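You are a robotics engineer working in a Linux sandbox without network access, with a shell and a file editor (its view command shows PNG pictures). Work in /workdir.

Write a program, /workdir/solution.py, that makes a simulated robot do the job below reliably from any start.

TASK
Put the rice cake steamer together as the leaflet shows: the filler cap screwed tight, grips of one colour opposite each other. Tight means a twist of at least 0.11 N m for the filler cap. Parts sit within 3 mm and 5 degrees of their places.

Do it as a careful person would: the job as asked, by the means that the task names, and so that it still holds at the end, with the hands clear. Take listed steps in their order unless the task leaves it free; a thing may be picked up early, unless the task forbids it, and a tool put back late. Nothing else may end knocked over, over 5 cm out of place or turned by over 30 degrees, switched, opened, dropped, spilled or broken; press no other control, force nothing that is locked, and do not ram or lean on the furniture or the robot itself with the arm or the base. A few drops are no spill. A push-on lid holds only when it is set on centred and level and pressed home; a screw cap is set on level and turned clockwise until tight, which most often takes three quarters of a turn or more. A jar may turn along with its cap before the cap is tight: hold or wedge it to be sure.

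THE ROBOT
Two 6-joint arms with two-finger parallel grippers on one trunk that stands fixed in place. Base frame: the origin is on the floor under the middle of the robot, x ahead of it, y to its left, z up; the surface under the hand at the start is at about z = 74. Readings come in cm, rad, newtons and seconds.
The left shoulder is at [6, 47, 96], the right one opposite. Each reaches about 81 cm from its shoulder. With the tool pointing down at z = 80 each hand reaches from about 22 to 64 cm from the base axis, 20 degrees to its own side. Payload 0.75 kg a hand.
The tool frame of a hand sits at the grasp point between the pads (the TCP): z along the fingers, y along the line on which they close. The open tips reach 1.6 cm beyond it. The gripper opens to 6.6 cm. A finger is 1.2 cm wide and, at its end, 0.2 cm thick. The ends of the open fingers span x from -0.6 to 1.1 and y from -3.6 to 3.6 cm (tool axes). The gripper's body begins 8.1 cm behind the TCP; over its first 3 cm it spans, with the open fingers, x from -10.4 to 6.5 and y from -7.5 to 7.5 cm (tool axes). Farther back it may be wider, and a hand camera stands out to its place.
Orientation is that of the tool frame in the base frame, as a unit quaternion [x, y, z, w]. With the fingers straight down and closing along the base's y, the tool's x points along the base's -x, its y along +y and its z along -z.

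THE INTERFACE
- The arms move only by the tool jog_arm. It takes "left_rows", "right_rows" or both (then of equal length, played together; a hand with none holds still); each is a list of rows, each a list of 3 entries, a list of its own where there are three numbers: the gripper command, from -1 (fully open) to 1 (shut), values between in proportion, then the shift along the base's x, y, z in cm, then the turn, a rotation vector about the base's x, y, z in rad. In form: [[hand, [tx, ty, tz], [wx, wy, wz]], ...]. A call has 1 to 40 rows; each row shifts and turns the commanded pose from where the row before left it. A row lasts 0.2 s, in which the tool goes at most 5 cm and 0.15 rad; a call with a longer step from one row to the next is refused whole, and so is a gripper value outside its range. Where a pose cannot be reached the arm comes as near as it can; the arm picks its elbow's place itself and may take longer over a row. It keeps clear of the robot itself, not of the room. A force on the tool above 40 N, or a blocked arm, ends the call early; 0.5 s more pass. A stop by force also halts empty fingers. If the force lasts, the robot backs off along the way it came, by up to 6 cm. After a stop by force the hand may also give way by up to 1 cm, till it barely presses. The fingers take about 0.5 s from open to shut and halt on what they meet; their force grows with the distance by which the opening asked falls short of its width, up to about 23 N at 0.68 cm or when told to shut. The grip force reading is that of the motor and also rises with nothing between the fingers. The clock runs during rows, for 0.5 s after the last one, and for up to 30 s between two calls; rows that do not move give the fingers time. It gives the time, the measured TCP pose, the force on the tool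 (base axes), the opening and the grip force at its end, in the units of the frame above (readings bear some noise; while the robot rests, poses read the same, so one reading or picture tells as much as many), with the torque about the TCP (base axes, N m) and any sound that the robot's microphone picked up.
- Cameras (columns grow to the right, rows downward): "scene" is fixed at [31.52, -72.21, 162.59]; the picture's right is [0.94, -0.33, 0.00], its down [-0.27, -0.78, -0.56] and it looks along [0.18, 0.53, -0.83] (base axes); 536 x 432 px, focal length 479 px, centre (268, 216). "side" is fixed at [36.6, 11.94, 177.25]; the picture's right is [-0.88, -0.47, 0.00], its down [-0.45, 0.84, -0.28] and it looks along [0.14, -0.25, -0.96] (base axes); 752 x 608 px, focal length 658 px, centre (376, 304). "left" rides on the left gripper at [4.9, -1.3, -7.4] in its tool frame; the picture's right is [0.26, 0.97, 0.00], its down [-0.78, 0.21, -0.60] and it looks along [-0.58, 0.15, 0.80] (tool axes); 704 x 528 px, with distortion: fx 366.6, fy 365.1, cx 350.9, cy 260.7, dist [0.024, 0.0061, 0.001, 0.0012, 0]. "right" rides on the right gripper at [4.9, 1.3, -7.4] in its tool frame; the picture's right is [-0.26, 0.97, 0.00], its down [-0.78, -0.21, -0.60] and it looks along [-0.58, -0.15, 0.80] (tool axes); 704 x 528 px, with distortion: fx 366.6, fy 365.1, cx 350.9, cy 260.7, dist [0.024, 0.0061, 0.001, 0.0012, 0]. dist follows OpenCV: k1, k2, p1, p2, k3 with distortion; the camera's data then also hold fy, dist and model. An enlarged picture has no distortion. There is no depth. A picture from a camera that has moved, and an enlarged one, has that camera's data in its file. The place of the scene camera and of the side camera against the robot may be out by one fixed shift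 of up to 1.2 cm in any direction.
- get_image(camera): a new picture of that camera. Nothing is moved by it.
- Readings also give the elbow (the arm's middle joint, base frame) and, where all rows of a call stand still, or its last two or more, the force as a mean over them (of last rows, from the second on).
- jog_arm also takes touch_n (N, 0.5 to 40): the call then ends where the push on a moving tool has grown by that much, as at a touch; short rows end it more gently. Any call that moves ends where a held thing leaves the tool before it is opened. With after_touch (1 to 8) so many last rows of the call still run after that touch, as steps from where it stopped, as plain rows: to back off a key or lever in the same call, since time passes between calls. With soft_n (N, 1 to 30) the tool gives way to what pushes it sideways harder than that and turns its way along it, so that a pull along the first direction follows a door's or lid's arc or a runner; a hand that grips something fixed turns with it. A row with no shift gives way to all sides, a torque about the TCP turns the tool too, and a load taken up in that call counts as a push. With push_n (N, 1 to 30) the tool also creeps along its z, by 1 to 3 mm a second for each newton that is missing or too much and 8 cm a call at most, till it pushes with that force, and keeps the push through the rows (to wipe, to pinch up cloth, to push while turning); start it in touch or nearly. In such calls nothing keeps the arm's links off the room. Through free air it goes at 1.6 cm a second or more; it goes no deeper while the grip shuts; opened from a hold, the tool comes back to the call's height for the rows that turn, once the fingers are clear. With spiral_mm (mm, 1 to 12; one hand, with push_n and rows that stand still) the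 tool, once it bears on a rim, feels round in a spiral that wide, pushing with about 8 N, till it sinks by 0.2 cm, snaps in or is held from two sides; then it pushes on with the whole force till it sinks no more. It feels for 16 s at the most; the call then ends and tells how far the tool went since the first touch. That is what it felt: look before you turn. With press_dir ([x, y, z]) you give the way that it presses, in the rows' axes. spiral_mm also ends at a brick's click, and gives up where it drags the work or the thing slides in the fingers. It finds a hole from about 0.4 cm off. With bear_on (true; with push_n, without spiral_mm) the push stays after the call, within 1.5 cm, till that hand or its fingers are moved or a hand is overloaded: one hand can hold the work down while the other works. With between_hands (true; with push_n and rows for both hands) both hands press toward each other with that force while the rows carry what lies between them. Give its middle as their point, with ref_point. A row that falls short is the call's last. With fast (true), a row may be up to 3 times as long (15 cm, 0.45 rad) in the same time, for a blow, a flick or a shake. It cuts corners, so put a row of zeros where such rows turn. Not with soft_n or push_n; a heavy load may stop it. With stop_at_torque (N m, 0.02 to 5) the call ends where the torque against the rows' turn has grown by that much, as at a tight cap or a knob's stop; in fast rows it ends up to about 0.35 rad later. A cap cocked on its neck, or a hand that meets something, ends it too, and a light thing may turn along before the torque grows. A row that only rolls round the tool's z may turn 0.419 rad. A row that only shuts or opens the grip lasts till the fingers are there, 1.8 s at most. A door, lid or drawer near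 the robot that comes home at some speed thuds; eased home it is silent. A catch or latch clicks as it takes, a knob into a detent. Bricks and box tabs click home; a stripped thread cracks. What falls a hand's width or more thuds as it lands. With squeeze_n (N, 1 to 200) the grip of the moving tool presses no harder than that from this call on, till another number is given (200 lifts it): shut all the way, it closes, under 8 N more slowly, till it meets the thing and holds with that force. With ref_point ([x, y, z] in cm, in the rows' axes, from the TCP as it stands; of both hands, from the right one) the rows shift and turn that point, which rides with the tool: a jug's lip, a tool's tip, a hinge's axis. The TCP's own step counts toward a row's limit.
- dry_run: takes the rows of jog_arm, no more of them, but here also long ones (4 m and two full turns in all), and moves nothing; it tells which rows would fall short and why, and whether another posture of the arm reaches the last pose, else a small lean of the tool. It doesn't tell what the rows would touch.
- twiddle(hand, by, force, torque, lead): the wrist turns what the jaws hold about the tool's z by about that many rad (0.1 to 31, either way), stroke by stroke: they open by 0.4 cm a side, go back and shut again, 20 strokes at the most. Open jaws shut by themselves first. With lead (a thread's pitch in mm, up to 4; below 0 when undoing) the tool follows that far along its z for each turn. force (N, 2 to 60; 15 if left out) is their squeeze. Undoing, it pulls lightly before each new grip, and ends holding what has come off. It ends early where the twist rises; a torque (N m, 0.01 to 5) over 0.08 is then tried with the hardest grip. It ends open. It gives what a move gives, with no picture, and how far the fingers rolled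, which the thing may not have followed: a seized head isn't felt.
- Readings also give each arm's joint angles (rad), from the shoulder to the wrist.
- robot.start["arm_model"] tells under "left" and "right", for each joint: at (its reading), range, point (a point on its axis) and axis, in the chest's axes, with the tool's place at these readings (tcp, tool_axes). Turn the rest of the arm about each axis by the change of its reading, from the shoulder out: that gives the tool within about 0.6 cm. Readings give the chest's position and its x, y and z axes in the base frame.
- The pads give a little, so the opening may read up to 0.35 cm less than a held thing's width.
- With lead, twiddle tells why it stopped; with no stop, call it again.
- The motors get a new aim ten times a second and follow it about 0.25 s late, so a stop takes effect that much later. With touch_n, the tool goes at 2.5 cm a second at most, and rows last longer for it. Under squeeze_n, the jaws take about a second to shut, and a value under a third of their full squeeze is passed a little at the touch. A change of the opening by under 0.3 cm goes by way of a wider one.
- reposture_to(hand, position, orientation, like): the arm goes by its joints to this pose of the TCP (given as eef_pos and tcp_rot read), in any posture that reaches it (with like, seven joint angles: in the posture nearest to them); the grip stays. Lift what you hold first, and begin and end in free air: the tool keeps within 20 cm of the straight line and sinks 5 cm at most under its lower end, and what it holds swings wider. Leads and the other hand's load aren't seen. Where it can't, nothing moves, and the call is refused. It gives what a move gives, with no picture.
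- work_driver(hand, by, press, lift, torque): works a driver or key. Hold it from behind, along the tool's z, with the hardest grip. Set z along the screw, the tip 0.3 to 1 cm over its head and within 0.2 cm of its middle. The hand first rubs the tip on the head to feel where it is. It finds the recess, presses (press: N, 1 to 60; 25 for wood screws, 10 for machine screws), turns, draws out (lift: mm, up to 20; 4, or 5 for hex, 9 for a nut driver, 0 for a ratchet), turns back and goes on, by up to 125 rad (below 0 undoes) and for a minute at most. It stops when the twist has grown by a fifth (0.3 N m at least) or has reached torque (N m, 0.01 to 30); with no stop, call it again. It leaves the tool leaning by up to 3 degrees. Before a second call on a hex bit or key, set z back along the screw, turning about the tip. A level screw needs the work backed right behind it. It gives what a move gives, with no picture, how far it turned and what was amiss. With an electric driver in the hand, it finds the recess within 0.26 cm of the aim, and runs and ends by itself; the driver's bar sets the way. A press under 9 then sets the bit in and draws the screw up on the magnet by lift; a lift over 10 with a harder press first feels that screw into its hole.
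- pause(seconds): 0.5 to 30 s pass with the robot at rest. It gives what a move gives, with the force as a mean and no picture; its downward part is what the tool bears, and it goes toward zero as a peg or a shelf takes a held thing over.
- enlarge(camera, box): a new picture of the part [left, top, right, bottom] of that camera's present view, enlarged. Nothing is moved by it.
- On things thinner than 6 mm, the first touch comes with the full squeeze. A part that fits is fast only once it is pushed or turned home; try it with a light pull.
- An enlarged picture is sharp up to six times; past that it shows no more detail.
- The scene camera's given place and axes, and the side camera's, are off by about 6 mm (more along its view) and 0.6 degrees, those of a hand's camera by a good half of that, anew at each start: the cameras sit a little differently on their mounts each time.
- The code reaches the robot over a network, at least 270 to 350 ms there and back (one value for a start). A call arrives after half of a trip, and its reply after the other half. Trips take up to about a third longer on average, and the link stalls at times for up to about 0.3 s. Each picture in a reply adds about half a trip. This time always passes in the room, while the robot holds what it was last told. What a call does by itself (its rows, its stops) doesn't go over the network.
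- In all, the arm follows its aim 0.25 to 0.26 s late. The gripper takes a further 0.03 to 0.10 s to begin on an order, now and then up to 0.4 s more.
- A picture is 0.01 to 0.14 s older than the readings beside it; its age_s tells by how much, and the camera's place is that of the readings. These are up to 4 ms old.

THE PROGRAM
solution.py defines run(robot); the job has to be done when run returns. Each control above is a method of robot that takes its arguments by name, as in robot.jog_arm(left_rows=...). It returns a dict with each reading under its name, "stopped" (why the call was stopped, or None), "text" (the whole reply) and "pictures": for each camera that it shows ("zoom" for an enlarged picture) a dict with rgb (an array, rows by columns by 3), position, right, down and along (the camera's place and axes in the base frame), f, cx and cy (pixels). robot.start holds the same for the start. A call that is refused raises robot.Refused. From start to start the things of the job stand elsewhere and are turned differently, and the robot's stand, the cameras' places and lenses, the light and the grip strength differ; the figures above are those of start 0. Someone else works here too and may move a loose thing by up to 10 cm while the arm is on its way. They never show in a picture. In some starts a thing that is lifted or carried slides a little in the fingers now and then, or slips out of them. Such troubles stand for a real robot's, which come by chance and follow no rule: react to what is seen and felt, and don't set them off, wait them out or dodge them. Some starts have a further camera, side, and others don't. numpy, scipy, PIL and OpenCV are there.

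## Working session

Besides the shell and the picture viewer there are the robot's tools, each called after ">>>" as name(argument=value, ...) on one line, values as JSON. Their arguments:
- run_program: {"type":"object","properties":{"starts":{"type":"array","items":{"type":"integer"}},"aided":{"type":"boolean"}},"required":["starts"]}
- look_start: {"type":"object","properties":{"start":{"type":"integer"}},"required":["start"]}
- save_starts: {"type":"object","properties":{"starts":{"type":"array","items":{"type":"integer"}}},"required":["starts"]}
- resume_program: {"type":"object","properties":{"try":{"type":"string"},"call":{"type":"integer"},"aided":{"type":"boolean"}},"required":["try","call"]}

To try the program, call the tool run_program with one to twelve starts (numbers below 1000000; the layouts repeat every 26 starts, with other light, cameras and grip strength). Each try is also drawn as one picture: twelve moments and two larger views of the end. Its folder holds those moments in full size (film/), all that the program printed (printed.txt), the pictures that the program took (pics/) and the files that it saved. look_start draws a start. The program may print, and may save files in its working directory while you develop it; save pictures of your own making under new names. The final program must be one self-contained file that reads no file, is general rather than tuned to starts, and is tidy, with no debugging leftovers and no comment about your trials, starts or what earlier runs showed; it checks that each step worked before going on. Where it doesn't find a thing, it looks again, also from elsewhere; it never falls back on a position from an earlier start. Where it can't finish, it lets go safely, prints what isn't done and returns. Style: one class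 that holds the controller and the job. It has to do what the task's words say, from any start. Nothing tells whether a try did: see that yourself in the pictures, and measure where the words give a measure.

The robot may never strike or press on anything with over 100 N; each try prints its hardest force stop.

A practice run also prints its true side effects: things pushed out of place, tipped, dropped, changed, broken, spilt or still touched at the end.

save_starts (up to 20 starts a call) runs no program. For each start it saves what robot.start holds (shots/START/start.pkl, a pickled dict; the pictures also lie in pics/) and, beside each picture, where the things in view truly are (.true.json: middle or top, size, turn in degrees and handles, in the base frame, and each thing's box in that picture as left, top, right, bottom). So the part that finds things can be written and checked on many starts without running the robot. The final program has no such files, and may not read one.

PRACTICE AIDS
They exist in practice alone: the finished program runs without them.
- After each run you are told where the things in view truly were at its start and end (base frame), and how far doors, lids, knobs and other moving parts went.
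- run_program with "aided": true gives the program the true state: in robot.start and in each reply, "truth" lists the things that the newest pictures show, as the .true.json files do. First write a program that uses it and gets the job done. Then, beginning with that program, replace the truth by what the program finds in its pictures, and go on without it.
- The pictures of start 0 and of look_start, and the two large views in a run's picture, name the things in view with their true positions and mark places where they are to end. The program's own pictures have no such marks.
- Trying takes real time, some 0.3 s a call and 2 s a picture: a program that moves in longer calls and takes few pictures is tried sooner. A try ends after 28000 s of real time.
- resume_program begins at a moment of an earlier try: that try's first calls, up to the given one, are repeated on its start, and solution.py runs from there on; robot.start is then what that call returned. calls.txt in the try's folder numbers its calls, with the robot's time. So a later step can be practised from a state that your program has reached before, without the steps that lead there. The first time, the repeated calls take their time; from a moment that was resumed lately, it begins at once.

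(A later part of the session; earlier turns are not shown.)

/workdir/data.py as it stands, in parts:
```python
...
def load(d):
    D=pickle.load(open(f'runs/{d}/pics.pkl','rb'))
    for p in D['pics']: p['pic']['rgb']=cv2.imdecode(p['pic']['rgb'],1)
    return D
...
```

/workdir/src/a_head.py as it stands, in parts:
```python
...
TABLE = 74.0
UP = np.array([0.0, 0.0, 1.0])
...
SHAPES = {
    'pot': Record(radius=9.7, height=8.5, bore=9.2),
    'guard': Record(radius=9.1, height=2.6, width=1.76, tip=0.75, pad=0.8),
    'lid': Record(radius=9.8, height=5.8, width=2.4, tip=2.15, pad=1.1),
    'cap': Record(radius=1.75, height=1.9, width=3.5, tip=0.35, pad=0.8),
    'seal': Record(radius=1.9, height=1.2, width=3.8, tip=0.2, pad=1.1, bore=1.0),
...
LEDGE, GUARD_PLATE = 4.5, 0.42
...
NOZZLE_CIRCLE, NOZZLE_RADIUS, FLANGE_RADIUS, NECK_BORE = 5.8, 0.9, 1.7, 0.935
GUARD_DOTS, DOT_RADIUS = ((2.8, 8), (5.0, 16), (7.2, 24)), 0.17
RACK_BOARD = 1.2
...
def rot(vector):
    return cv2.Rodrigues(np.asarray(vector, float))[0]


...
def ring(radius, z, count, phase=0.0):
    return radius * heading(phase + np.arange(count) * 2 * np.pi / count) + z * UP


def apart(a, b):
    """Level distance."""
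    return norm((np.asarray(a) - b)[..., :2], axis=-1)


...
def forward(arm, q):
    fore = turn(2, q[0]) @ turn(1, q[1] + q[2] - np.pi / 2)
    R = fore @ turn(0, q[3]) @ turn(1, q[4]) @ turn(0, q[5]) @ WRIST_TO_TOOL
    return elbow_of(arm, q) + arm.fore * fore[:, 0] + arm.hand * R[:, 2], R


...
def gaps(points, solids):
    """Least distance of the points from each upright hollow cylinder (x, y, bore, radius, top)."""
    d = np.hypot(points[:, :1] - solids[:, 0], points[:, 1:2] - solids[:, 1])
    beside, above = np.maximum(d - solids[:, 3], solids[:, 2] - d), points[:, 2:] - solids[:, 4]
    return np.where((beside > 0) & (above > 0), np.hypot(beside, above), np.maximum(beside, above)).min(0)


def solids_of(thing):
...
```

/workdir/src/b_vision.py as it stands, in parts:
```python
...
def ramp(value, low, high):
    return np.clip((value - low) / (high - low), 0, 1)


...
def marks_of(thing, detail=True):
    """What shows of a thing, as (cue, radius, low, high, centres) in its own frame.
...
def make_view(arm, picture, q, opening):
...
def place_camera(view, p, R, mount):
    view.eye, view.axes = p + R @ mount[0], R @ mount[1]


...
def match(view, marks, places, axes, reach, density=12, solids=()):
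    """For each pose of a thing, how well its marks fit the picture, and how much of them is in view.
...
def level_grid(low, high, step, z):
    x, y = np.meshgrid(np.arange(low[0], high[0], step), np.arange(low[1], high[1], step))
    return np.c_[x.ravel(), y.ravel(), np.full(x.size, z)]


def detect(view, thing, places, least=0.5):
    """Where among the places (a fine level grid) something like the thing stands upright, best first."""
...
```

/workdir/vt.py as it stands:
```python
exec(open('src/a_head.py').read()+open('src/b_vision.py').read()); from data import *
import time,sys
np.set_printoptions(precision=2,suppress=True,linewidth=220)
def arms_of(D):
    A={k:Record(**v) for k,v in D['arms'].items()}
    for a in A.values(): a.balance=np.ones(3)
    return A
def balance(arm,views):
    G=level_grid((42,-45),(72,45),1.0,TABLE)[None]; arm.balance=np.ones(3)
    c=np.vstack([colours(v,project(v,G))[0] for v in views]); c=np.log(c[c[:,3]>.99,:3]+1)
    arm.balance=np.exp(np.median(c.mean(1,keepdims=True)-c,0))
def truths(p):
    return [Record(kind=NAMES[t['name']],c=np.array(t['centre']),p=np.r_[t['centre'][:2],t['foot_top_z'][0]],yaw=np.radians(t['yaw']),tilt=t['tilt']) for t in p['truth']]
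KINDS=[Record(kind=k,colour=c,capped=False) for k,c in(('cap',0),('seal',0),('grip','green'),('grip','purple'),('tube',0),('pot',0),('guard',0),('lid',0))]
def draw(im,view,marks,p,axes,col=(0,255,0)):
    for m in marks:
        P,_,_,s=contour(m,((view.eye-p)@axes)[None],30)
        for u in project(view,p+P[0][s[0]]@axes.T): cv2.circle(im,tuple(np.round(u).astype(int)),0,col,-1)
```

```bash
cd /workdir; cat src/c_ctrl.py; cat src/dev.py; cat src/x2.py; cat src/x4.py
```

```text
class Steamer:
    """The controller and the job. The right hand assembles; the left hands things over."""

    def __init__(self, robot):
        self.robot = robot
        self.state = robot.start
        self.things, self.fixtures, self.reserved = [], [], []
        self.left, self.right = self.arms = [self.set_up_arm(name) for name in ('left', 'right')]

    def set_up_arm(self, name):
        arm = make_arm(name, self.state['arm_model'][name], np.array(self.state['chest position']))
        arm.offsets, arm.friction, arm.lag = np.zeros(6), np.ones(6), np.zeros(6)
        arm.grip, arm.hold, arm.parked = -1.0, None, False
        p, R = self.reading(arm)
        picture = self.state['pictures'][name]
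        axes = Rotation.from_matrix(np.array([picture[k] for k in ('right', 'down', 'along')]).T)
        arm.given_mount = arm.mount = (R.T @ (picture['position'] - p), R.T @ axes.as_matrix())
        self.infer_aim(arm)
        return arm

    # ------------------------------------------------------------ moving

    def reading(self, arm):
        return (np.array(self.state[arm.name + '_eef_pos']),
                Rotation.from_quat(self.state[arm.name + '_tcp_rot']).as_matrix())

    def motors(self, arm):
        return inverse(arm, *self.reading(arm))

    def pose(self, arm):
        """Where the tool really is."""
        return forward(arm, self.motors(arm) + arm.offsets)

    def opening(self, arm):
        return self.state[arm.name + '_opening']

    def infer_aim(self, arm):
        """The commanded pose that goes with the readings and the friction taken up."""
        q = self.motors(arm)
        sag, band = droop(arm, q)
        arm.aim = forward(arm, q - sag + arm.lag * band)

    def follow(self, arm, path, touching=False):
        """Runs through the poses, one to a row, taking up each joint's friction ahead of time."""
        rows, aim = [], arm.aim
        start = joints = self.motors(arm)
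        lag, turned = arm.lag.copy(), start.copy()
        for p, R in path:
            wanted = inverse(arm, p, R) - arm.offsets
            moves = abs(wanted - joints) > 0.0006
            way = np.where(moves, np.sign(wanted - joints), lag)
            turned = np.where(way * lag < 0, joints, turned)
            lag, joints = way, np.where(moves, wanted, joints)
            sag, band = droop(arm, joints)
            command = joints - sag + lag * band
            p, R = forward(arm, command)
            shift, twist = p - aim[0], rotvec(R @ aim[1].T)
            parts = int(max(norm(shift) / 4.9, norm(twist) / 0.147)) + 1
            rows += [[arm.grip, list(shift / parts), list(twist / parts)]] * parts
            aim = p, R
        rows.append([arm.grip, [0, 0, 0], [0, 0, 0]])
        arm.parked = False
        for first in range(0, len(rows), 40):
            self.state = self.robot.jog_arm(**{arm.name + '_rows': rows[first:first + 40]})
            if self.state['stopped']:
                arm.lag = np.zeros(6)
                self.infer_aim(arm)
                return False
        if touching:
            arm.aim, arm.lag = aim, lag
            return True
        q = self.motors(arm)
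        travelled = (q - turned) * lag > 0.004
        reversed_only = travelled & (arm.lag * lag < -0.9) & (abs(q - start).max() < 0.2)
        short = np.clip((joints - q) * lag / (2 * band), -0.3, 0.3)
        arm.friction = np.clip(arm.friction * np.where(reversed_only, 1 + 0.3 * short, 1), 0.5, 1.8)
        arm.lag = np.where(travelled, np.sign(lag), np.clip((command + sag - q) / band, -1, 1))
        self.infer_aim(arm)
        return True

    def line(self, arm, start, end, step):
        """Poses along a straight line, turning with the arm's bearing, slower at both ends."""
        (p0, R0), (p1, R1) = start, end
        local0, local1 = (turn(2, -bearing(p - arm.shoulder)) @ R for p, R in (start, end))
        twist = rotvec(local1 @ local0.T)
        count = int(max(norm(p1 - p0) / step, norm(twist) / 0.11, norm(rotvec(R1 @ R0.T)) / 0.11)) + 1
        weights = np.r_[0.5, np.ones(count - 1), 0.5] if count > 2 else np.ones(count)
        poses = []
        for share in np.cumsum(weights) / weights.sum():
            p = p0 + share * (p1 - p0)
            R = turn(2, bearing(p - arm.shoulder)) @ rot(share * twist) @ local0
            poses.append((within_reach(arm, p, R), R))
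        return poses

    def glide(self, arm, p, R, step=1.0, touching=False):
        return self.follow(arm, self.line(arm, self.pose(arm), (p, R), step), touching)

    def settle(self, arm, p, R, within=0.1, tries=3):
        """Corrects the pose till the TCP is level with p to within the given distance."""
        for _ in range(tries):
            miss = self.pose(arm)[0] - p
            if np.hypot(miss[0], miss[1]) < within and abs(miss[2]) < 2 * within:
                break
            self.glide(arm, p, R, 0.5)

    def rise(self, arm, by, step=1.0):
        p, R = self.pose(arm)
        return self.glide(arm, p + by * UP, R, step)

    def travel(self, arm, p, R):
        """Goes to a pose by the lowest way that clears everything."""
        other = self.left if arm is self.right else self.right
        if not other.parked and apart(p, other.shoulder) < apart(p, arm.shoulder) + 45:
            self.park(other)
        p0, R0 = self.pose(arm)
        solids, outline = self.solids(), hand_outline(self.opening(arm))
        ends = min(self.room(arm, *pose, solids, outline).min() for pose in ((p0, R0), (p, R)))
        best = None
        for height in np.arange(min(p0[2], p[2]), 116, 2.0):
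            corners = [(p0, R0)] + [(within_reach(arm, np.r_[at[:2], max(at[2], height)], axes), axes)
                                    for at, axes in ((p0, R0), (p, R))] + [(p, R)]
            path = [pose for a, b in zip(corners, corners[1:]) if norm(a[0] - b[0]) > 0 or a[1] is not b[1]
                    for pose in self.line(arm, a, b, 3.0)]
            across = self.line(arm, corners[1], corners[2], 1.5)
            room = min(self.room(arm, *pose, solids, outline).min() for pose in across)
            if best is None or room > best[0]:
                best = room, path
            if room > 2.5 or (room > 1.5 and room > ends - 0.1):
                break
        return self.follow(arm, best[1])

    def park(self, arm):
        side = np.sign(arm.shoulder[1])
        place = arm.shoulder + 29 * heading(0.12 * side)
        place[2] = 104
        self.travel(arm, place, orient(0.12 * side))
        arm.parked = True

    def set_fingers(self, arm, opening):
        arm.grip = float(np.clip(1 - 2 * opening / FULL_OPENING, -1, 1))
        self.state = self.robot.jog_arm(**{arm.name + '_rows': [[arm.grip, [0, 0, 0], [0, 0, 0]]]})

    # ------------------------------------------------------------ planning

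    def solids(self, without=(), extra=()):
        held = [arm.hold.thing for arm in self.arms if arm.hold]
        present = [t for t in self.things if not any(t is u for u in [*held, *without])]
        return np.array([s for t in [*present, *extra] for s in solids_of(t)] + self.fixtures)

    def room(self, arm, p, R, solids, outline, carried=True):
        """The gap between the arm, with what it holds, and each solid."""
        wrist, elbow = p - arm.hand * R[:, 2], elbow_of(arm, inverse(arm, p, R))
        points = [outline @ R.T + p, np.linspace(wrist, elbow, 12) - 4.5 * UP]
        if arm.hold and carried:
            points.append(underside(arm.hold.thing.kind) + p + R @ arm.hold.foot)
        return gaps(np.vstack(points), solids)

    def grasp_pose(self, kind, foot, azimuth, tilt):
        shape, R = SHAPES[kind], orient(azimuth, tilt)
        height = shape.tip + (FINGER_END - shape.pad) * np.cos(tilt) + 0.55 * np.sin(tilt)
        return foot + height * UP - shape.pad * R[:, 2], R

    def best_azimuth(self, arm, kind, foot, tilt, solids, lift=4.0):
        """The cheapest way to hold a part that stands at foot: (cost, azimuth)."""
        outline = hand_outline(self.ajar(kind))
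        best = np.inf, None
        for swing in np.radians([0, 15, -15, 30, -30, 45, -45, 60, -60, 78, -78]):
            azimuth = bearing(foot - arm.shoulder) + swing
            p, R = self.grasp_pose(kind, foot, azimuth, tilt)
            reach = max(stretch(arm, p, R), stretch(arm, p + lift * UP, R))
            cost = 0.3 * abs(swing) + 2 * abs(swing) * tilt + 0.35 * max(reach - 56.5, 0) ** 2
            if reach > STRETCH or cost > best[0]:
                continue
            room = self.room(arm, p, R, solids, outline, carried=False)
            cost += 1.5 * (np.clip(1.6 - room, 0, None) ** 2).sum()
            if room.min() > 0.05 and cost < best[0]:
                best = cost, azimuth
        return best

    def ajar(self, kind):
        """The opening with which the fingers come to a part and leave it."""
        return min(SHAPES[kind].width + 1.7, FULL_OPENING)

    def plan_carry(self, arm, thing, foot, lift=4.0, tilts=(0, 10, 20, 28, 36, 45)):
        """The best tilt, and the azimuths at both ends, for moving a thing's foot to foot."""
        best = None
        here, there = self.solids(), self.solids(without=[thing])
        for tilt in np.radians(tilts):
            cost, azimuth = self.best_azimuth(arm, thing.kind, thing.p, tilt, here)
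            if azimuth is not None:
                more, final = self.best_azimuth(arm, thing.kind, foot, tilt, there, lift)
                cost += more + 2.5 * tilt ** 2
                if final is not None and (best is None or cost < best.cost):
                    best = Record(cost=cost, tilt=tilt, azimuth=azimuth, final=final)
        return best

    # ------------------------------------------------------------ handling

    def held_pose(self, arm, foot, azimuth):
        """The tool pose that has the held part upright with its foot at foot."""
        R = orient(azimuth, arm.hold.tilt)
        R = rot(np.cross(R @ arm.hold.axis, UP)) @ R
        return foot - R @ arm.hold.foot, R

    def held_foot(self, arm):
        p, R = self.pose(arm)
        return p + R @ arm.hold.foot

    def pick(self, arm, thing, plan):
        shape = SHAPES[thing.kind]
        p, R = self.grasp_pose(thing.kind, thing.p, plan.azimuth, plan.tilt)
        arm.grip = -1.0
        above = shape.height - shape.tip + 3.0
        self.travel(arm, within_reach(arm, p + (above + 2) * UP, R), R)
        self.locate(arm, thing)
        p, R = self.grasp_pose(thing.kind, thing.p, plan.azimuth, plan.tilt)
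        arm.grip = 1 - 2 * self.ajar(thing.kind) / FULL_OPENING
        self.glide(arm, p + (above - 2) * UP, R, 1.5)
        self.glide(arm, p, R, 0.8)
        self.settle(arm, p, R, 0.15, 2)
        self.set_fingers(arm, 0)
        p, R = self.pose(arm)
        arm.hold = Record(thing=thing, tilt=plan.tilt, foot=R.T @ (thing.p - p), axis=R.T @ UP)
        self.note('picked', arm, thing)
        self.rise(arm, 5.0, 0.8)
        self.check_hold(arm)

    def let_go(self, arm):
        thing = arm.hold.thing
        thing.p = self.held_foot(arm)
        self.set_fingers(arm, self.ajar(thing.kind))
        arm.hold = None

    def put_down(self, arm, spot, azimuth):
        thing = arm.hold.thing
        self.travel(arm, *self.held_pose(arm, spot + 3 * UP, azimuth))
        self.check_hold(arm)
        self.glide(arm, *self.held_pose(arm, spot + 0.8 * UP, azimuth))
        self.glide(arm, *self.held_pose(arm, spot - 0.1 * UP, azimuth), 0.4, touching=True)
        self.let_go(arm)
        thing.p[2] = spot[2]
        self.rise(arm, SHAPES[thing.kind].height - SHAPES[thing.kind].tip + 4)
        self.locate(arm, thing)

import pickle, time
np.set_printoptions(precision=2, suppress=True, linewidth=200)
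NAMES={'steamer pot':'pot','splash guard':'guard','steamer lid':'lid','filler cap':'cap','rubber seal':'seal','bamboo tube':'tube','woven grip':'grip'}
def project0(pic,C,R,P):
    X=(P-C)@R; x=X[...,0]/X[...,2]; y=X[...,1]/X[...,2]; k1,k2,p1,p2,k3=pic['dist']; r2=x*x+y*y; k=1+r2*(k1+r2*(k2+r2*k3))
    return np.stack([(x*k+2*p1*x*y+p2*(r2+2*x*x))*pic['f']+pic['cx']-.5,(y*k+p1*(r2+2*y*y)+2*p2*x*y)*pic['fy']+pic['cy']-.5],-1)
def blobs0(rgb,size):
    g=np.log(rgb.astype(np.float32).mean(2)+10)
    bg=cv2.morphologyEx(g,cv2.MORPH_CLOSE,cv2.getStructuringElement(cv2.MORPH_ELLIPSE,(size,size)))
    m=(bg-g>.6).astype(np.uint8); n,lab,st,ce=cv2.connectedComponentsWithStats(m)
    return ce[(st[:,4]>3)&(st[:,4]>.55*st[:,2]*st[:,3])&(st[:,2]<size)]
class Dev(Steamer):
    def __init__(s,robot):
        super().__init__(robot); s.pics=[]; s.truth=robot.start['truth']; s.out=open('log.txt','w')
        for t in s.truth: s.things.append(Record(kind=NAMES[t['name']],p=np.r_[t['centre'][:2],t['foot_top_z'][0]],yaw=np.radians(t['yaw']+45),placed=False))
        T=np.array([t.p for t in s.things if t.kind=='tube']); s.rack=T[0]+(T[0]-T[1])*.3,T[-1]+(T[-1]-T[-2])*.3
        s.fixtures=[(p[0],p[1],-9,2.8,75.2) for p in np.linspace(*s.rack,12)]+[(p[0],p[1],-9,1,79) for p in T]
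        s.pot,s.guard,s.lid=[[t for t in s.things if t.kind==k][0] for k in('pot','guard','lid')]
    def log(s,*a): print(*a,file=s.out,flush=True)
    def snap(s,arm,tag):
        r=s.robot.get_image(camera=arm.name); s.truth=r['truth']; pic=r['pictures'][arm.name]
        s.pics.append(dict(tag=tag,hand=arm.name,pic=pic,q=s.motors(arm),opening=s.opening(arm),truth=s.truth,hold=arm.hold and dict(kind=arm.hold.thing.kind,foot=arm.hold.foot,axis=arm.hold.axis))); return pic
    def true_of(s,kind,p,truth=None):
        c=[t for t in truth or s.truth if NAMES[t['name']]==kind]
        if not c: return None,None
        t=min(c,key=lambda t:norm(np.array(t['centre'])-p-UP*SHAPES[kind].height/2)); return np.array(t['centre'])-UP*SHAPES[kind].height/2,t
    def note(s,tag,arm,thing):
        p,t=s.true_of(thing.kind,s.held_foot(arm) if arm.hold else thing.p,s.state.get('truth'))
        s.log('%.0f'%s.state['time_s'],tag,arm.name,thing.kind,'est',s.held_foot(arm) if arm.hold else thing.p,'true',p,t and (t['tilt'],t['yaw']),'open',s.opening(arm),'F',s.state[arm.name+'_contact_force'],s.state['stopped'],[l for l in s.state['text'].split('\n') if 'sound' in l or 'hear' in l])
    def locate(s,arm,thing):
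        s.snap(arm,'locate '+thing.kind); p,t=s.true_of(thing.kind,thing.p)
        if t is None: return
        s.log('   locate',thing.kind,p,p-thing.p,t['tilt']); thing.p=np.r_[p[:2],t['foot_top_z'][0]]; thing.yaw=np.radians(t['yaw']+45)
    def check_hold(s,arm):
        s.snap(arm,'hold '+arm.hold.thing.kind); thing=arm.hold.thing; s.note('hold',arm,thing)
        f,t=s.true_of(thing.kind,s.held_foot(arm)); p,R=s.pose(arm)
        if t and norm(f-s.held_foot(arm))<2: arm.hold.foot=R.T@(f-p)
    def follow(s,arm,path,touching=False):
        ok=super().follow(arm,path,touching); p,R=s.pose(arm)
        s.log('      move',arm.name[0],len(path),path[-1][0],'miss',p-path[-1][0],np.round(1e3*rotvec(R@path[-1][1].T)),'lag',arm.lag,'fr',arm.friction,s.state['stopped'] or ''); return ok
    def calibrate(s,arm,thing):
        az=bearing(thing.p-arm.shoulder); O=[]
        for back,z,swing,tilt in((12,97,0,0),(8,95,1.1,0),(8,95,-1.1,0),(6,91,0,.5),(7,91,.5,.25),(7,91,-.5,.25)):
            R=orient(az+swing,tilt); p=thing.p-back*heading(az); p[2]=z
            s.travel(arm,within_reach(arm,p-heading(az)*0,R)-heading(az)*1.5,R); pic=s.snap(arm,'cal'); p,R=s.reading(arm); C=p+R@arm.mount[0]; Rc=R@arm.mount[1]
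            f,t=s.true_of(thing.kind,thing.p); thing.p=np.r_[f[:2],74]; a0=np.radians(t['yaw'])
            if thing.kind=='guard': M=np.vstack([ring(r,.42,n,a0) for r,n in((2.8,8),(5,16),(7.2,24))])+thing.p; B=blobs0(pic['rgb'],21)
            else: M=np.vstack([ring(5.8,5.8,4,a0+np.pi/4),[0,0,3.07]])+thing.p; B=blobs0(pic['rgb'],55)
            uv=project0(pic,C,Rc,M); tree=cKDTree(B); sh=(B[None]-uv[:,None]).reshape(-1,2); sh=sh[norm(sh,axis=1)<80]
            if not len(sh): continue
            cur=uv+sh[np.exp(-(tree.query(uv[None]+sh[:,None])[0]/4)**2/2).sum(1).argmax()]; x=np.zeros(6); pr=lambda x:project0(pic,C+x[:3],rot(x[3:])@Rc,M)
            for th in((6,4,3,2) if len(M)>5 else (14,8,4)):
                dd,i=tree.query(cur); ok=dd<th
                if ok.sum()<4: break
                x=optimize.least_squares(lambda x:np.r_[(pr(x)-B[i])[ok].ravel(),x[:3]*.05],x,loss='soft_l1',f_scale=.5).x; cur=pr(x)
            if ok.sum()>=(20 if len(M)>5 else 4): O.append((pic,s.motors(arm),M[ok],B[i][ok]))
        pri=np.r_[.05,.03,.03,.08,.05,.05,[.35]*3,[.008]*3]; m=arm.given_mount
        def res(x):
            E=[]
            for pic,q,M,uv in O:
                p,R=forward(arm,q+x[:6]); E.append((project0(pic,p+R@(m[0]+x[6:9]),R@rot(x[9:])@m[1],M)-uv).ravel()*(5/len(M))**.5/.5)
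            return np.concatenate(E+[x/pri])
        r=optimize.least_squares(res,np.zeros(12),x_scale=pri,loss='soft_l1',f_scale=2); x=r.x
        arm.offsets=x[:6]; arm.mount=m[0]+x[6:9],rot(x[9:])@m[1]; s.log('cal',arm.name,len(O),1e3*x[:6],x[6:9],1e3*x[9:],np.sqrt(np.mean(r.fun**2)))
    def save(s):
        for p in s.pics: p['pic']=dict(p['pic'],rgb=cv2.imencode('.png',p['pic']['rgb'])[1])
        for a in s.arms: a.hold=None
        pickle.dump(dict(arms={a.name:vars(a) for a in s.arms},pics=s.pics),open('pics.pkl','wb'))
    def carry(s,arm,thing,spot):
        spot=np.array(spot,float); plan=s.plan_carry(arm,thing,spot); s.log('carry',thing.kind,thing.p,spot,plan)
        s.pick(arm,thing,plan); s.put_down(arm,spot,plan.final)
    def drag(s,arm,goal):
        pot=s.pot; goal=np.array(goal,float); u=(goal-pot.p)/norm(goal-pot.p); a=pot.p+7.3*u; b=goal+8.6*u
        for tilt in np.radians([0,10,20,28,36,45]):
            poses=[]
            for c in(a,b):
                R=orient(bearing(c-arm.shoulder),tilt); poses.append((c+6.3*UP-FINGER_END*R[:,2],R))
            if max(stretch(arm,p+4*UP,R) for p,R in poses)<58: break
        s.log('drag',np.degrees(tilt)); arm.grip=1
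        s.travel(arm,poses[0][0]+5*UP,poses[0][1]); s.locate(arm,pot); s.glide(arm,*poses[0]); s.glide(arm,*poses[1],1.0,touching=True); s.note('dragged',arm,pot)
        s.glide(arm,poses[1][0]-2*u,poses[1][1]); s.rise(arm,6); pot.p=goal; s.locate(arm,pot)
    def insert(s,arm,thing,seat,entry,release,error=(0,0,0)):
        plan=s.plan_carry(arm,thing,seat()+release*UP,lift=entry-release+2,tilts=(0,) if thing.kind=='cap' else (0,10,20,28,36,45)); s.log('INSERT',thing.kind,thing.p,seat(),plan,'error',error)
        s.pick(arm,thing,plan); az=plan.final
        s.travel(arm,*s.held_pose(arm,seat()+(entry+4)*UP+2*heading(az),az)); s.check_hold(arm)
        s.glide(arm,*s.held_pose(arm,seat()+(entry+2)*UP,az)); s.check_hold(arm); goal=seat()+error
        for z in(1,.4): s.glide(arm,*s.held_pose(arm,goal+(entry+z)*UP,az),.4)
        s.settle(arm,*s.held_pose(arm,goal+(entry+.4)*UP,az),.08,2); s.note('hover',arm,thing); s.log('   goal',goal+entry*UP)
        s.glide(arm,*s.held_pose(arm,goal+max(entry-1,release-.15)*UP,az),.2,touching=True); s.note('entered',arm,thing); s.snap(arm,'entered '+thing.kind)
        if entry-1>release: s.glide(arm,*s.held_pose(arm,goal+(release-.15)*UP,az),.5,touching=True); s.note('down',arm,thing); s.snap(arm,'down '+thing.kind)
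        if thing.kind=='cap':
            for k in range(3):
                s.state=s.robot.twiddle(hand=arm.name,by=12,force=15,torque=.16,lead=2); s.log(s.state['text']); s.note('twiddled',arm,thing)
                if 'rise' in s.state['text'] or s.state['stopped']: break
            arm.grip=1-2*s.opening(arm)/6.6; s.infer_aim(arm)
        s.let_go(arm); thing.p=seat(); s.note('released',arm,thing); s.snap(arm,'released '+thing.kind)
        s.rise(arm,min(entry-release,9)+4); s.locate(arm,thing); thing.placed=True
    def job(s):
        L,R=s.arms; near=lambda k,x,y:min([t for t in s.things if t.kind==k],key=lambda t:apart(t.p,[x,y,0]))
        s.park(L); s.calibrate(R,s.guard); s.park(R); s.calibrate(L,s.lid); s.park(L)
        s.insert(R,s.guard,lambda:s.pot.p+LEDGE*UP,4,1.5)
        s.drag(R,[58,-33,74]); s.locate(R,s.guard)
        s.carry(L,s.lid,[53,0,74])
        s.insert(R,s.lid,lambda:s.pot.p+7.5*UP,1,0)
        s.insert(R,s.cap,lambda:s.lid.p+2.6*UP,.5,0); s.locate(R,s.lid)
        E=[(0,0,0),(.1,0,0),(0,.2,0),(-.3,0,0)]
        for k in range(4):
            seal=min([t for t in s.things if t.kind=='seal' and not t.placed],key=lambda t:apart(t.p,R.shoulder))
            if apart(seal.p,R.shoulder)>69: s.carry(L,seal,[52,-4,74])
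            s.insert(R,seal,lambda:nozzles(s.lid)[k],4.47,0,E[k]); s.locate(R,s.lid)
        tubes=[]
        for k in range(4):
            tube=min([t for t in s.things if t.kind=='tube' and not t.placed],key=lambda t:t.p[1])
            s.insert(R,tube,lambda:nozzles(s.lid)[k]+1.2*UP,3.27,0,E[k]); s.locate(R,s.lid); tubes.append(tube)
        for k in range(4):
            grip=min([t for t in s.things if t.kind=='grip' and not t.placed],key=lambda t:apart(t.p,R.shoulder))
            if apart(grip.p,R.shoulder)>66: s.carry(L,grip,[50,-4,74])
            s.insert(R,grip,lambda:tubes[k].p,12,3.5,E[k]); s.locate(R,s.lid)
        s.park(R)
def run(robot):
    d=Dev(robot)
    try: d.job()
    except Exception:
        import traceback; d.log(traceback.format_exc()); print(traceback.format_exc()[-500:])
    d.save()
    def job(s):
        L,R=s.arms; s.fixtures.append((0,0,-9,1,0))
        s.park(R)
        for arm in (L,R):
            side=-np.sign(arm.shoulder[1])
            P=[(30,113,60,0,-8),(30,113,40,0,-8),(30,113,19,0,-8),(30,113,-2 if side<0 else -2,-10,-8)]+([(30,113,-24,0,-8)] if side>0 else [])
            P+=[(45,104,0 if side<0 else -12,-25,-10),(48,102,8,35,0),(42,108,22,-30,12),(48,102,36,30,-12),(46,104,52,-20,5)]
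            for r,z,b,sw,t in P:
                b,sw,t=np.radians([b*side,sw*side,t]); p=arm.shoulder+r*heading(b); p[2]=z
                s.follow(arm,s.line(arm,s.pose(arm),(within_reach(arm,p,orient(b+sw,t)),orient(b+sw,t)),3.0)); s.snap(arm,'survey')
            for th,views in ((s.pot,((16,100,0,0),(13,96,.5,.2))),(s.lid,((14,96,0,0),(10,92,-.4,.3)) if arm is L else ()),(s.guard,((12,97,0,0),(10,95,1.0,0),(10,95,-1.0,0),(7,91,0,.5),(8,91,.5,.25),(8,91,-.5,.25)) if arm is R else ())):
                az=bearing(th.p-arm.shoulder)
                for back,z,swing,tilt in views:
                    Q=orient(az+swing,tilt); p=th.p-back*heading(az); p[2]=z
                    s.travel(arm,within_reach(arm,p,Q)-1.5*heading(az),Q); s.snap(arm,'near '+th.kind)
            s.park(arm)
def run(robot):
    d=Dev(robot)
    try: d.job()
    except Exception:
        import traceback; d.log(traceback.format_exc()); print(traceback.format_exc()[-500:])
    d.save()
```

View /workdir/tmp/m1.png

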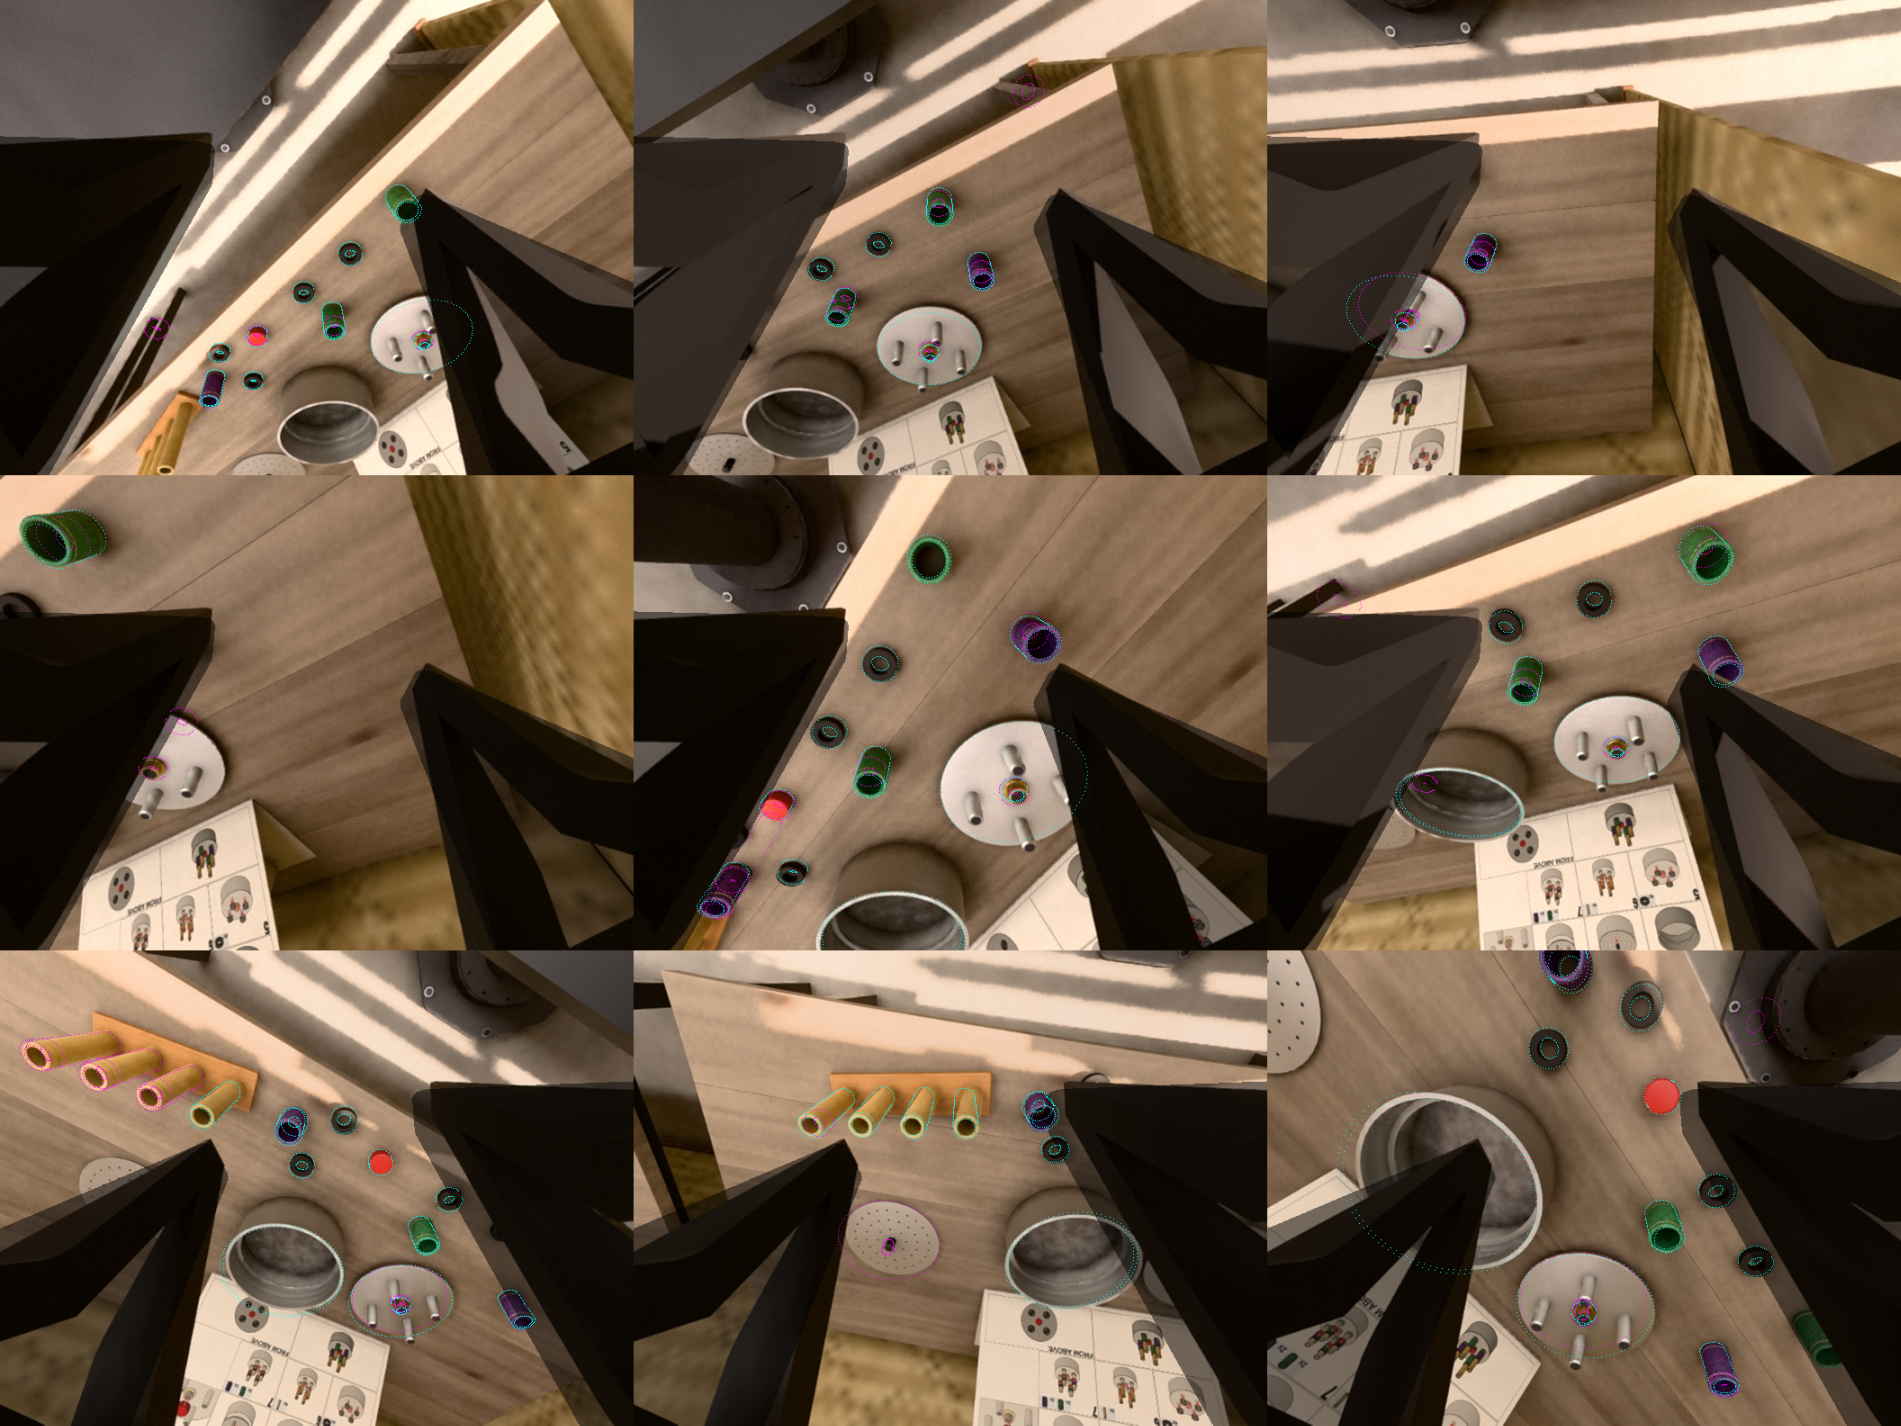

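```bash
cd /workdir; cat > v5.py <<'E'
exec(open('vt.py').read())
import pickle
for d in SUR:
    D=load(d); A=arms_of(D); S=[p for p in D['pics'] if p['tag']=='survey']
    V=[make_view(A[p['hand']],p['pic'],p['q'],6.6) for p in S]
    for a in A.values(): balance(a,[v for v in V if v.arm is a])
    out=[]
    for i,v in enumerate(V):
        for k in KINDS:
            G=level_grid((26,-80),(84,66),.35 if k.kind not in('guard','lid') else .5,TABLE+1.2*(k.kind=='tube')); G=G[apart(G,v.eye)<62]
            for f in detect(v,k,G,.45): out.append((i,k.kind,k.colour,f.p,f.score,f.seen))
    pickle.dump(out,open(f'tmp/det_{d}.pkl','wb')); print(d,len(out),flush=True)
E
time python v5.py
```

```text
011_start26 152
011_start27 167
011_start28 140
011_start30 139
011_start31 140
011_start33 131
011_start34 166
011_start36 140
011_start37 147
011_start38 151
real	2m3.971s
user	2m3.199s
sys	0m3.547s
```

```bash
cd /workdir; cat >> src/b_vision.py <<'E'


def sightings_of(view, thing, p, axes=np.eye(3)):
    """Rays, in the camera's axes, to the landmarks of a thing that the view shows at p."""
    if thing.kind == 'guard':
        points, error = ring(GUARD_DOTS[-1][0], GUARD_PLATE, 8), 0.0012
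    elif thing.kind == 'lid':
        points, error = ring(NOZZLE_CIRCLE, SHAPES['lid'].height, 4), 0.002
    else:
        points, error = [SHAPES[thing.kind].height * (0.5 if thing.kind in ('cap', 'seal') else 1) * UP], 0.003
    foot = TABLE + RACK_BOARD * (thing.kind == 'tube')
    return [Record(view=view, label=f'{thing.kind} {thing.colour}', height=foot + point[2], error=error,
                   ray=(p + axes @ point - view.eye) @ view.axes) for point in points]


def calibrate(arms, views, sightings, tolerances):
    """Finds the joint offsets and camera mounts with which all views agree on where the landmarks are.

    Sightings are paired with their nearest likes, under ever tighter tolerances. Gives the typical miss.
    """
    prior = np.tile([0.05, 0.03, 0.03, 0.08, 0.05, 0.05] + [0.35] * 3 + [0.008] * 3, len(arms))
    rays, heights, errors = (np.array([getattr(s, key) for s in sightings]) for key in ('ray', 'height', 'error'))
    source = np.array([[view is s.view for view in views].index(True) for s in sightings])
    labels = np.array([s.label for s in sightings])

    def landmarks(x):
        for arm, error in zip(arms, (x * prior).reshape(-1, 12)):
            arm.errors, arm.offsets = error, error[:6]
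            arm.mount = arm.given_mount[0] + error[6:9], rot(error[9:]) @ arm.given_mount[1]
        for view in views:
            place_camera(view, *forward(view.arm, view.q + view.arm.offsets), view.arm.mount)
        eyes = np.array([view.eye for view in views])[source]
        ways = np.einsum('nij,nj->ni', np.array([view.axes for view in views])[source], rays)
        return eyes + ways * ((heights - eyes[:, 2]) / ways[:, 2])[:, None]

    x = np.concatenate([arm.errors for arm in arms]) / prior
    errors = errors * norm(rays, axis=1)
    for tolerance in tolerances:
        places = landmarks(x)
        distance = apart(places[:, None], places[None]) + 1e3 * (labels[:, None] != labels[None])
        nearest = np.zeros(distance.shape, bool)
        for index in np.unique(source):
            members = np.flatnonzero(source == index)
            nearest[np.arange(len(places)), members[distance[:, members].argmin(1)]] = True
        paired = nearest & nearest.T & (distance < 3 * tolerance + 0.3)
        a, b = np.nonzero(np.triu(paired, 1))
        spread = np.sqrt(errors[a] ** 2 + errors[b] ** 2 + (tolerance / 2) ** 2)[:, None]

        def misses(x):
            places = landmarks(x)
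            return ((places[a] - places[b])[:, :2] / spread).ravel()

        for _ in range(3):
            miss = misses(x)
            slope = np.array([misses(x + 1e-3 * unit) - miss for unit in np.eye(len(x))]) / 1e-3
            weight = np.repeat(1 / (1 + (miss.reshape(-1, 2) ** 2).sum(1) / 2) / paired.sum(1)[a], 2) * 4
            x = x - np.linalg.solve((slope * weight) @ slope.T + np.eye(len(x)), slope @ (weight * miss) + x)
    places = landmarks(x)
    return np.median(apart(places[a], places[b]))
E
cat >> vt.py <<'E'
def reset(A):
    for a in A.values(): a.errors=np.zeros(12); a.offsets=np.zeros(6); a.mount=a.given_mount
def all_truth(S):
    T={}
    for p in S:
        for t in truths(p): T[(t.kind,*np.round(t.p[:2]))]=t
    return list(T.values())
def ground(s):
    w=s.view.axes@s.ray; return s.view.eye+w*(s.height-s.view.eye[2])/w[2]
E
cat > v6.py <<'E'
exec(open('vt.py').read())
import pickle
CAL={}
for d in SUR:
    D=load(d); A=arms_of(D); reset(A); S=[p for p in D['pics'] if p['tag']=='survey']
    V=[make_view(A[p['hand']],p['pic'],p['q'],6.6) for p in S]; T=all_truth(S)
    G=[]
    for i,kind,colour,p,score,seen in pickle.load(open(f'tmp/det_{d}.pkl','rb')):
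        if kind in('guard','lid','pot') or seen<.8 or score<(.72 if kind=='seal' else .55): continue
        G+=sightings_of(V[i],Record(kind=kind,colour=colour),p)
    err=lambda:np.array([min(apart(t.p,ground(s)) for t in T if s.label.startswith(t.kind)) for s in G])
    e0=err(); t0=time.time()
    calibrate(list(A.values()),V,[s for s in G if s.label[:3] in('cap','gri')],(6,4,3,2))
    e1=err()
    m=calibrate(list(A.values()),V,G,(2,1,.5,.3,.2)); e=err()
    print(d,len(G),'%.1fs'%(time.time()-t0),'before',np.percentile(e0,[50,90]),np.percentile(e1,[50,90]),'after',np.percentile(e,[50,75,90]),'miss %.2f'%m, *[np.round(1e3*a.offsets) for a in A.values()])
    CAL[d]={k:a.errors for k,a in A.items()}
pickle.dump(CAL,open('tmp/cal1.pkl','wb'))
E
python v6.py
```

```text
011_start26 62 0.5s before [2.97 5.22] [0.21 0.4 ] after [0.26 0.35 0.43] miss 0.18 [ 2. -9.  5. 11. 28. 19.] [  35.   -3.    4. -101.  -29.  -52.]
011_start27 69 0.5s before [2.16 4.14] [0.94 1.38] after [0.97 1.27 1.43] miss 0.17 [ 30.   7. -15. -42.  10. -23.] [ -0.   6. -19.  37. -38. -14.]
011_start28 59 0.5s before [2.97 5.22] [0.36 0.69] after [0.32 0.46 0.62] miss 0.16 [-20.   1.  -3.  34. -21. -20.] [-41.  -6.   0. 115.   5.  49.]
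011_start30 69 0.5s before [2.92 4.81] [0.41 0.6 ] after [0.32 0.42 0.49] miss 0.18 [ 22.   2.  -2. -65. -20. -23.] [-19.   1.   9.  62. -28. -25.]
011_start31 62 0.5s before [1.49 3.51] [0.75 1.11] after [0.65 0.93 1.05] miss 0.19 [  7. -13.  19.  11.  35.  61.] [  8.   5. -11.  18.   6.  63.]
011_start33 58 0.5s before [2.14 3.61] [0.28 0.86] after [0.28 0.48 1.02] miss 0.17 [  7.   9. -17. -30.  27. -36.] [-9. -9. -3. 14. 49. 43.]
011_start34 73 0.5s before [3.12 6.21] [0.75 1.  ] after [0.85 0.93 1.  ] miss 0.19 [-20.  -8.  22.  99. -23.  64.] [ -1.  -8.  -9.  42. -20. -65.]
011_start36 69 0.5s before [2.58 3.8 ] [0.35 0.78] after [0.43 0.58 0.71] miss 0.20 [ 21.  -1.  -4. -31.  23.  38.] [ 34.  14. -13. -79. -19.  17.]
011_start37 54 0.5s before [4.17 7.32] [1.19 1.47] after [1.32 1.41 1.62] miss 0.17 [-19.   1.  -7.  -7. -57.  36.] [  29.   -4.    8. -151.   19.    6.]
011_start38 76 0.5s before [2.04 3.59] [0.56 0.78] after [0.67 0.76 0.85] miss 0.21 [ -6.   1.   0.   8. -36. -30.] [  5.  10.  -5. -18. -40. -17.]
```

```bash
cd /workdir; cat > v7.py <<'E'
exec(open('vt.py').read())
import pickle
def set_errors(A,C):
    for k,a in A.items():
        e=C[k]; a.errors=e; a.offsets=e[:6]; a.mount=a.given_mount[0]+e[6:9],rot(e[9:])@a.given_mount[1]
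CAL=pickle.load(open('tmp/cal1.pkl','rb'))
for d in SUR[int(sys.argv[1])::2]:
    D=load(d); A=arms_of(D); set_errors(A,CAL[d]); S=[p for p in D['pics'] if p['tag']=='survey']
    V=[make_view(A[p['hand']],p['pic'],p['q'],6.6) for p in S]; T=all_truth(S)
    for a in A.values(): balance(a,[v for v in V if v.arm is a])
    print(d); solids=[]
    for k in [KINDS[i] for i in (0,2,3,4,5,7,6,1)]:
        G=level_grid((26,-80),(84,66),.35,TABLE+1.2*(k.kind=='tube'))
        C=np.array([f.p for v in V for f in detect(v,k,G[apart(G,v.eye)<62],.4)])
        sc,se=np.array([match(v,marks_of(k,False),C,np.eye(3),.3,12,solids) for v in V]).transpose(1,0,2)
        w=ramp(se,.3,.9)*np.array([(30/np.maximum(norm(C-v.eye,axis=1),30))**2 for v in V])
        score=(sc*w).sum(0)/(w.sum(0)+.15); out=[]; n={'grip':2,'tube':4,'seal':4}.get(k.kind,1); new=[]
        if solids:
            score[np.array([gaps(c[None],np.array([(x,y,-9,r,t) for x,y,b,r,t in solids])).min() for c in C])<SHAPES[k.kind].radius-.6]=0
        for j in range(n+2):
            b=score.argmax()
            if score[b]<=0: break
            dd=min(apart(t.p,C[b]) for t in T if t.kind==k.kind); out.append(('| ' if j==n else '')+f'{score[b]:.2f}/{w[:,b].sum():.1f}/{dd:.1f}')
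            if j<n: new+=solids_of(Record(kind=k.kind,p=C[b],yaw=0))[:2]
            score[apart(C,C[b])<1.7*SHAPES[k.kind].radius]=0
        solids+=new
        print('  ',k.kind,*out,flush=True)
E
(python v7.py 0 > tmp/o0.txt & python v7.py 1 > tmp/o1.txt; wait); cat tmp/o0.txt tmp/o1.txt
```

```text
011_start26
   cap 0.91/2.4/0.3
   grip 0.85/2.6/0.2 0.83/2.8/0.3
   grip 0.71/3.1/0.3 0.70/2.4/0.2 | 0.07/2.6/3.4
   tube 0.64/1.9/0.1 0.60/1.5/0.2 0.57/1.6/0.4 0.48/2.1/0.6 | 0.07/2.4/21.0
   pot 0.61/2.1/0.2
   lid 0.56/2.6/0.6
   guard 0.67/1.3/0.4
   seal 0.73/3.0/0.4 0.72/3.0/0.4 0.72/2.3/0.2 0.56/2.5/0.5 | 0.16/2.6/10.0 0.15/1.6/30.9
011_start28
   cap 0.89/1.7/0.4
   grip 0.89/2.6/0.8 0.80/2.1/0.3 | 0.13/1.9/3.2
   grip 0.73/2.2/0.4 0.71/2.5/0.4 | 0.13/2.7/3.3
   tube 0.67/2.3/0.3 0.64/2.4/0.3 0.58/2.0/0.1 0.54/2.1/0.1
   pot 0.58/2.1/0.2
   lid 0.65/2.3/0.6
   guard 0.77/1.6/0.2
   seal 0.79/2.5/0.2 0.75/2.8/0.4 0.71/2.8/0.2 0.69/2.9/0.1 | 0.19/1.2/49.1 0.14/2.1/7.8
011_start31
   cap 0.84/1.6/0.4
   grip 0.91/2.8/1.1 0.90/3.0/0.9
   grip 0.84/3.6/1.1 0.74/1.8/1.0
   tube 0.70/2.1/0.5 0.68/1.5/0.4 0.66/2.0/0.5 0.54/1.9/0.5
   pot 0.70/2.2/0.8
   lid 0.70/2.5/1.0
   guard 0.88/2.1/0.9
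   seal 0.78/2.6/0.5 0.75/1.9/1.0 0.72/2.4/0.6 0.71/2.3/0.9 | 0.17/0.8/45.4 0.15/1.6/44.4
011_start34
   cap 0.87/3.1/0.8
   grip 0.88/3.3/0.6 0.85/2.9/0.7
   grip 0.73/2.2/0.6 0.69/2.4/0.7
   tube 0.66/1.9/1.1 0.63/2.8/1.0 0.63/2.2/0.9 0.59/3.1/1.0 | 0.09/2.7/36.7
   pot 0.57/1.7/1.0
   lid 0.60/2.0/0.9
   guard 0.81/1.9/1.1
   seal 0.83/2.0/0.9 0.81/2.9/0.9 0.77/3.2/1.2 0.75/1.8/0.7 | 0.18/1.3/50.9 0.14/1.9/45.1
011_start37
   cap 0.86/3.0/1.3
   grip 0.85/2.0/1.4 0.83/2.8/1.6
   grip 0.65/3.0/1.3 0.60/2.8/1.4
   tube 0.55/2.6/1.4 0.55/1.5/1.4 0.50/2.1/1.3 0.47/2.1/1.3 | 0.09/2.8/20.1
   pot 0.59/2.2/1.7
   lid 0.59/2.1/1.9
   guard 0.72/2.2/1.9
   seal 0.78/2.5/1.3 0.76/2.3/1.1 0.73/2.3/1.3 0.72/2.3/1.1 | 0.23/0.9/53.9 0.22/1.5/40.7
011_start27
   cap 0.94/2.5/1.2
   grip 0.88/2.4/0.7 0.86/3.1/0.8
   grip 0.75/2.5/0.8 0.73/2.9/1.1
   tube 0.69/2.1/1.4 0.63/1.9/1.4 0.63/2.1/1.5 0.60/2.3/1.2 | 0.07/2.7/51.8
   pot 0.72/2.1/1.2
   lid 0.61/2.2/0.9
   guard 0.81/1.3/1.6
   seal 0.80/2.4/1.3 0.79/3.2/0.9 0.76/3.0/0.8 0.71/2.1/1.0 | 0.14/1.6/12.6 0.12/1.6/30.7
011_start30
   cap 0.88/3.2/0.5
   grip 0.86/2.1/0.4 0.86/2.0/0.3
   grip 0.68/3.3/0.3 0.65/2.9/0.2
   tube 0.69/2.0/0.4 0.64/1.5/0.4 0.62/2.5/0.1 0.59/1.9/0.2 | 0.12/1.3/67.6
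   pot 0.59/2.0/0.3
   lid 0.61/2.2/0.3
   guard 0.60/1.7/0.0
   seal 0.89/2.9/0.4 0.78/2.1/0.2 0.75/2.7/0.3 0.72/2.8/0.5 | 0.33/1.5/58.8 0.22/1.4/64.2
011_start33
   cap 0.91/1.8/0.2
   grip 0.85/2.8/0.4 0.81/2.2/0.5
   grip 0.73/2.6/0.3 0.67/2.8/0.4
   tube 0.61/1.7/1.1 0.60/1.7/0.9 0.55/1.8/1.0 0.47/2.0/1.1
   pot 0.71/2.1/0.5
   lid 0.50/1.8/0.3
   guard 0.73/1.4/0.9
   seal 0.72/2.0/0.4 0.71/2.4/0.2 0.69/2.2/0.3 0.56/2.8/0.4 | 0.14/2.1/8.6 0.13/1.4/7.4
011_start36
   cap 0.89/2.0/0.2
   grip 0.91/3.2/0.4 0.88/1.9/0.2 | 0.14/2.2/3.5
   grip 0.74/3.3/0.4 0.73/2.7/0.3
   tube 0.62/1.5/0.9 0.61/1.7/0.5 0.58/1.6/0.9 0.48/1.6/0.6 | 0.05/1.9/54.5
   pot 0.60/2.2/0.5
   lid 0.69/2.6/0.4 | 0.20/2.1/48.3
   guard 0.92/2.4/0.6
   seal 0.81/2.9/0.5 0.75/1.8/0.4 0.75/2.3/0.4 0.73/2.2/0.3 | 0.15/1.6/40.3 0.14/2.1/49.5
011_start38
   cap 0.73/2.1/0.3
   grip 0.82/2.4/0.6 0.82/2.0/0.6
   grip 0.73/3.4/0.7 0.71/3.0/0.7
   tube 0.59/2.1/0.9 0.59/1.8/0.7 0.58/1.9/0.8 0.56/2.1/0.6
   pot 0.66/1.8/0.7
   lid 0.65/2.3/0.8
   guard 0.79/1.6/0.7
   seal 0.78/2.0/0.7 0.77/3.3/0.8 0.71/2.5/0.5 0.68/2.7/0.5 | 0.13/2.7/14.1 0.13/1.6/11.0
```

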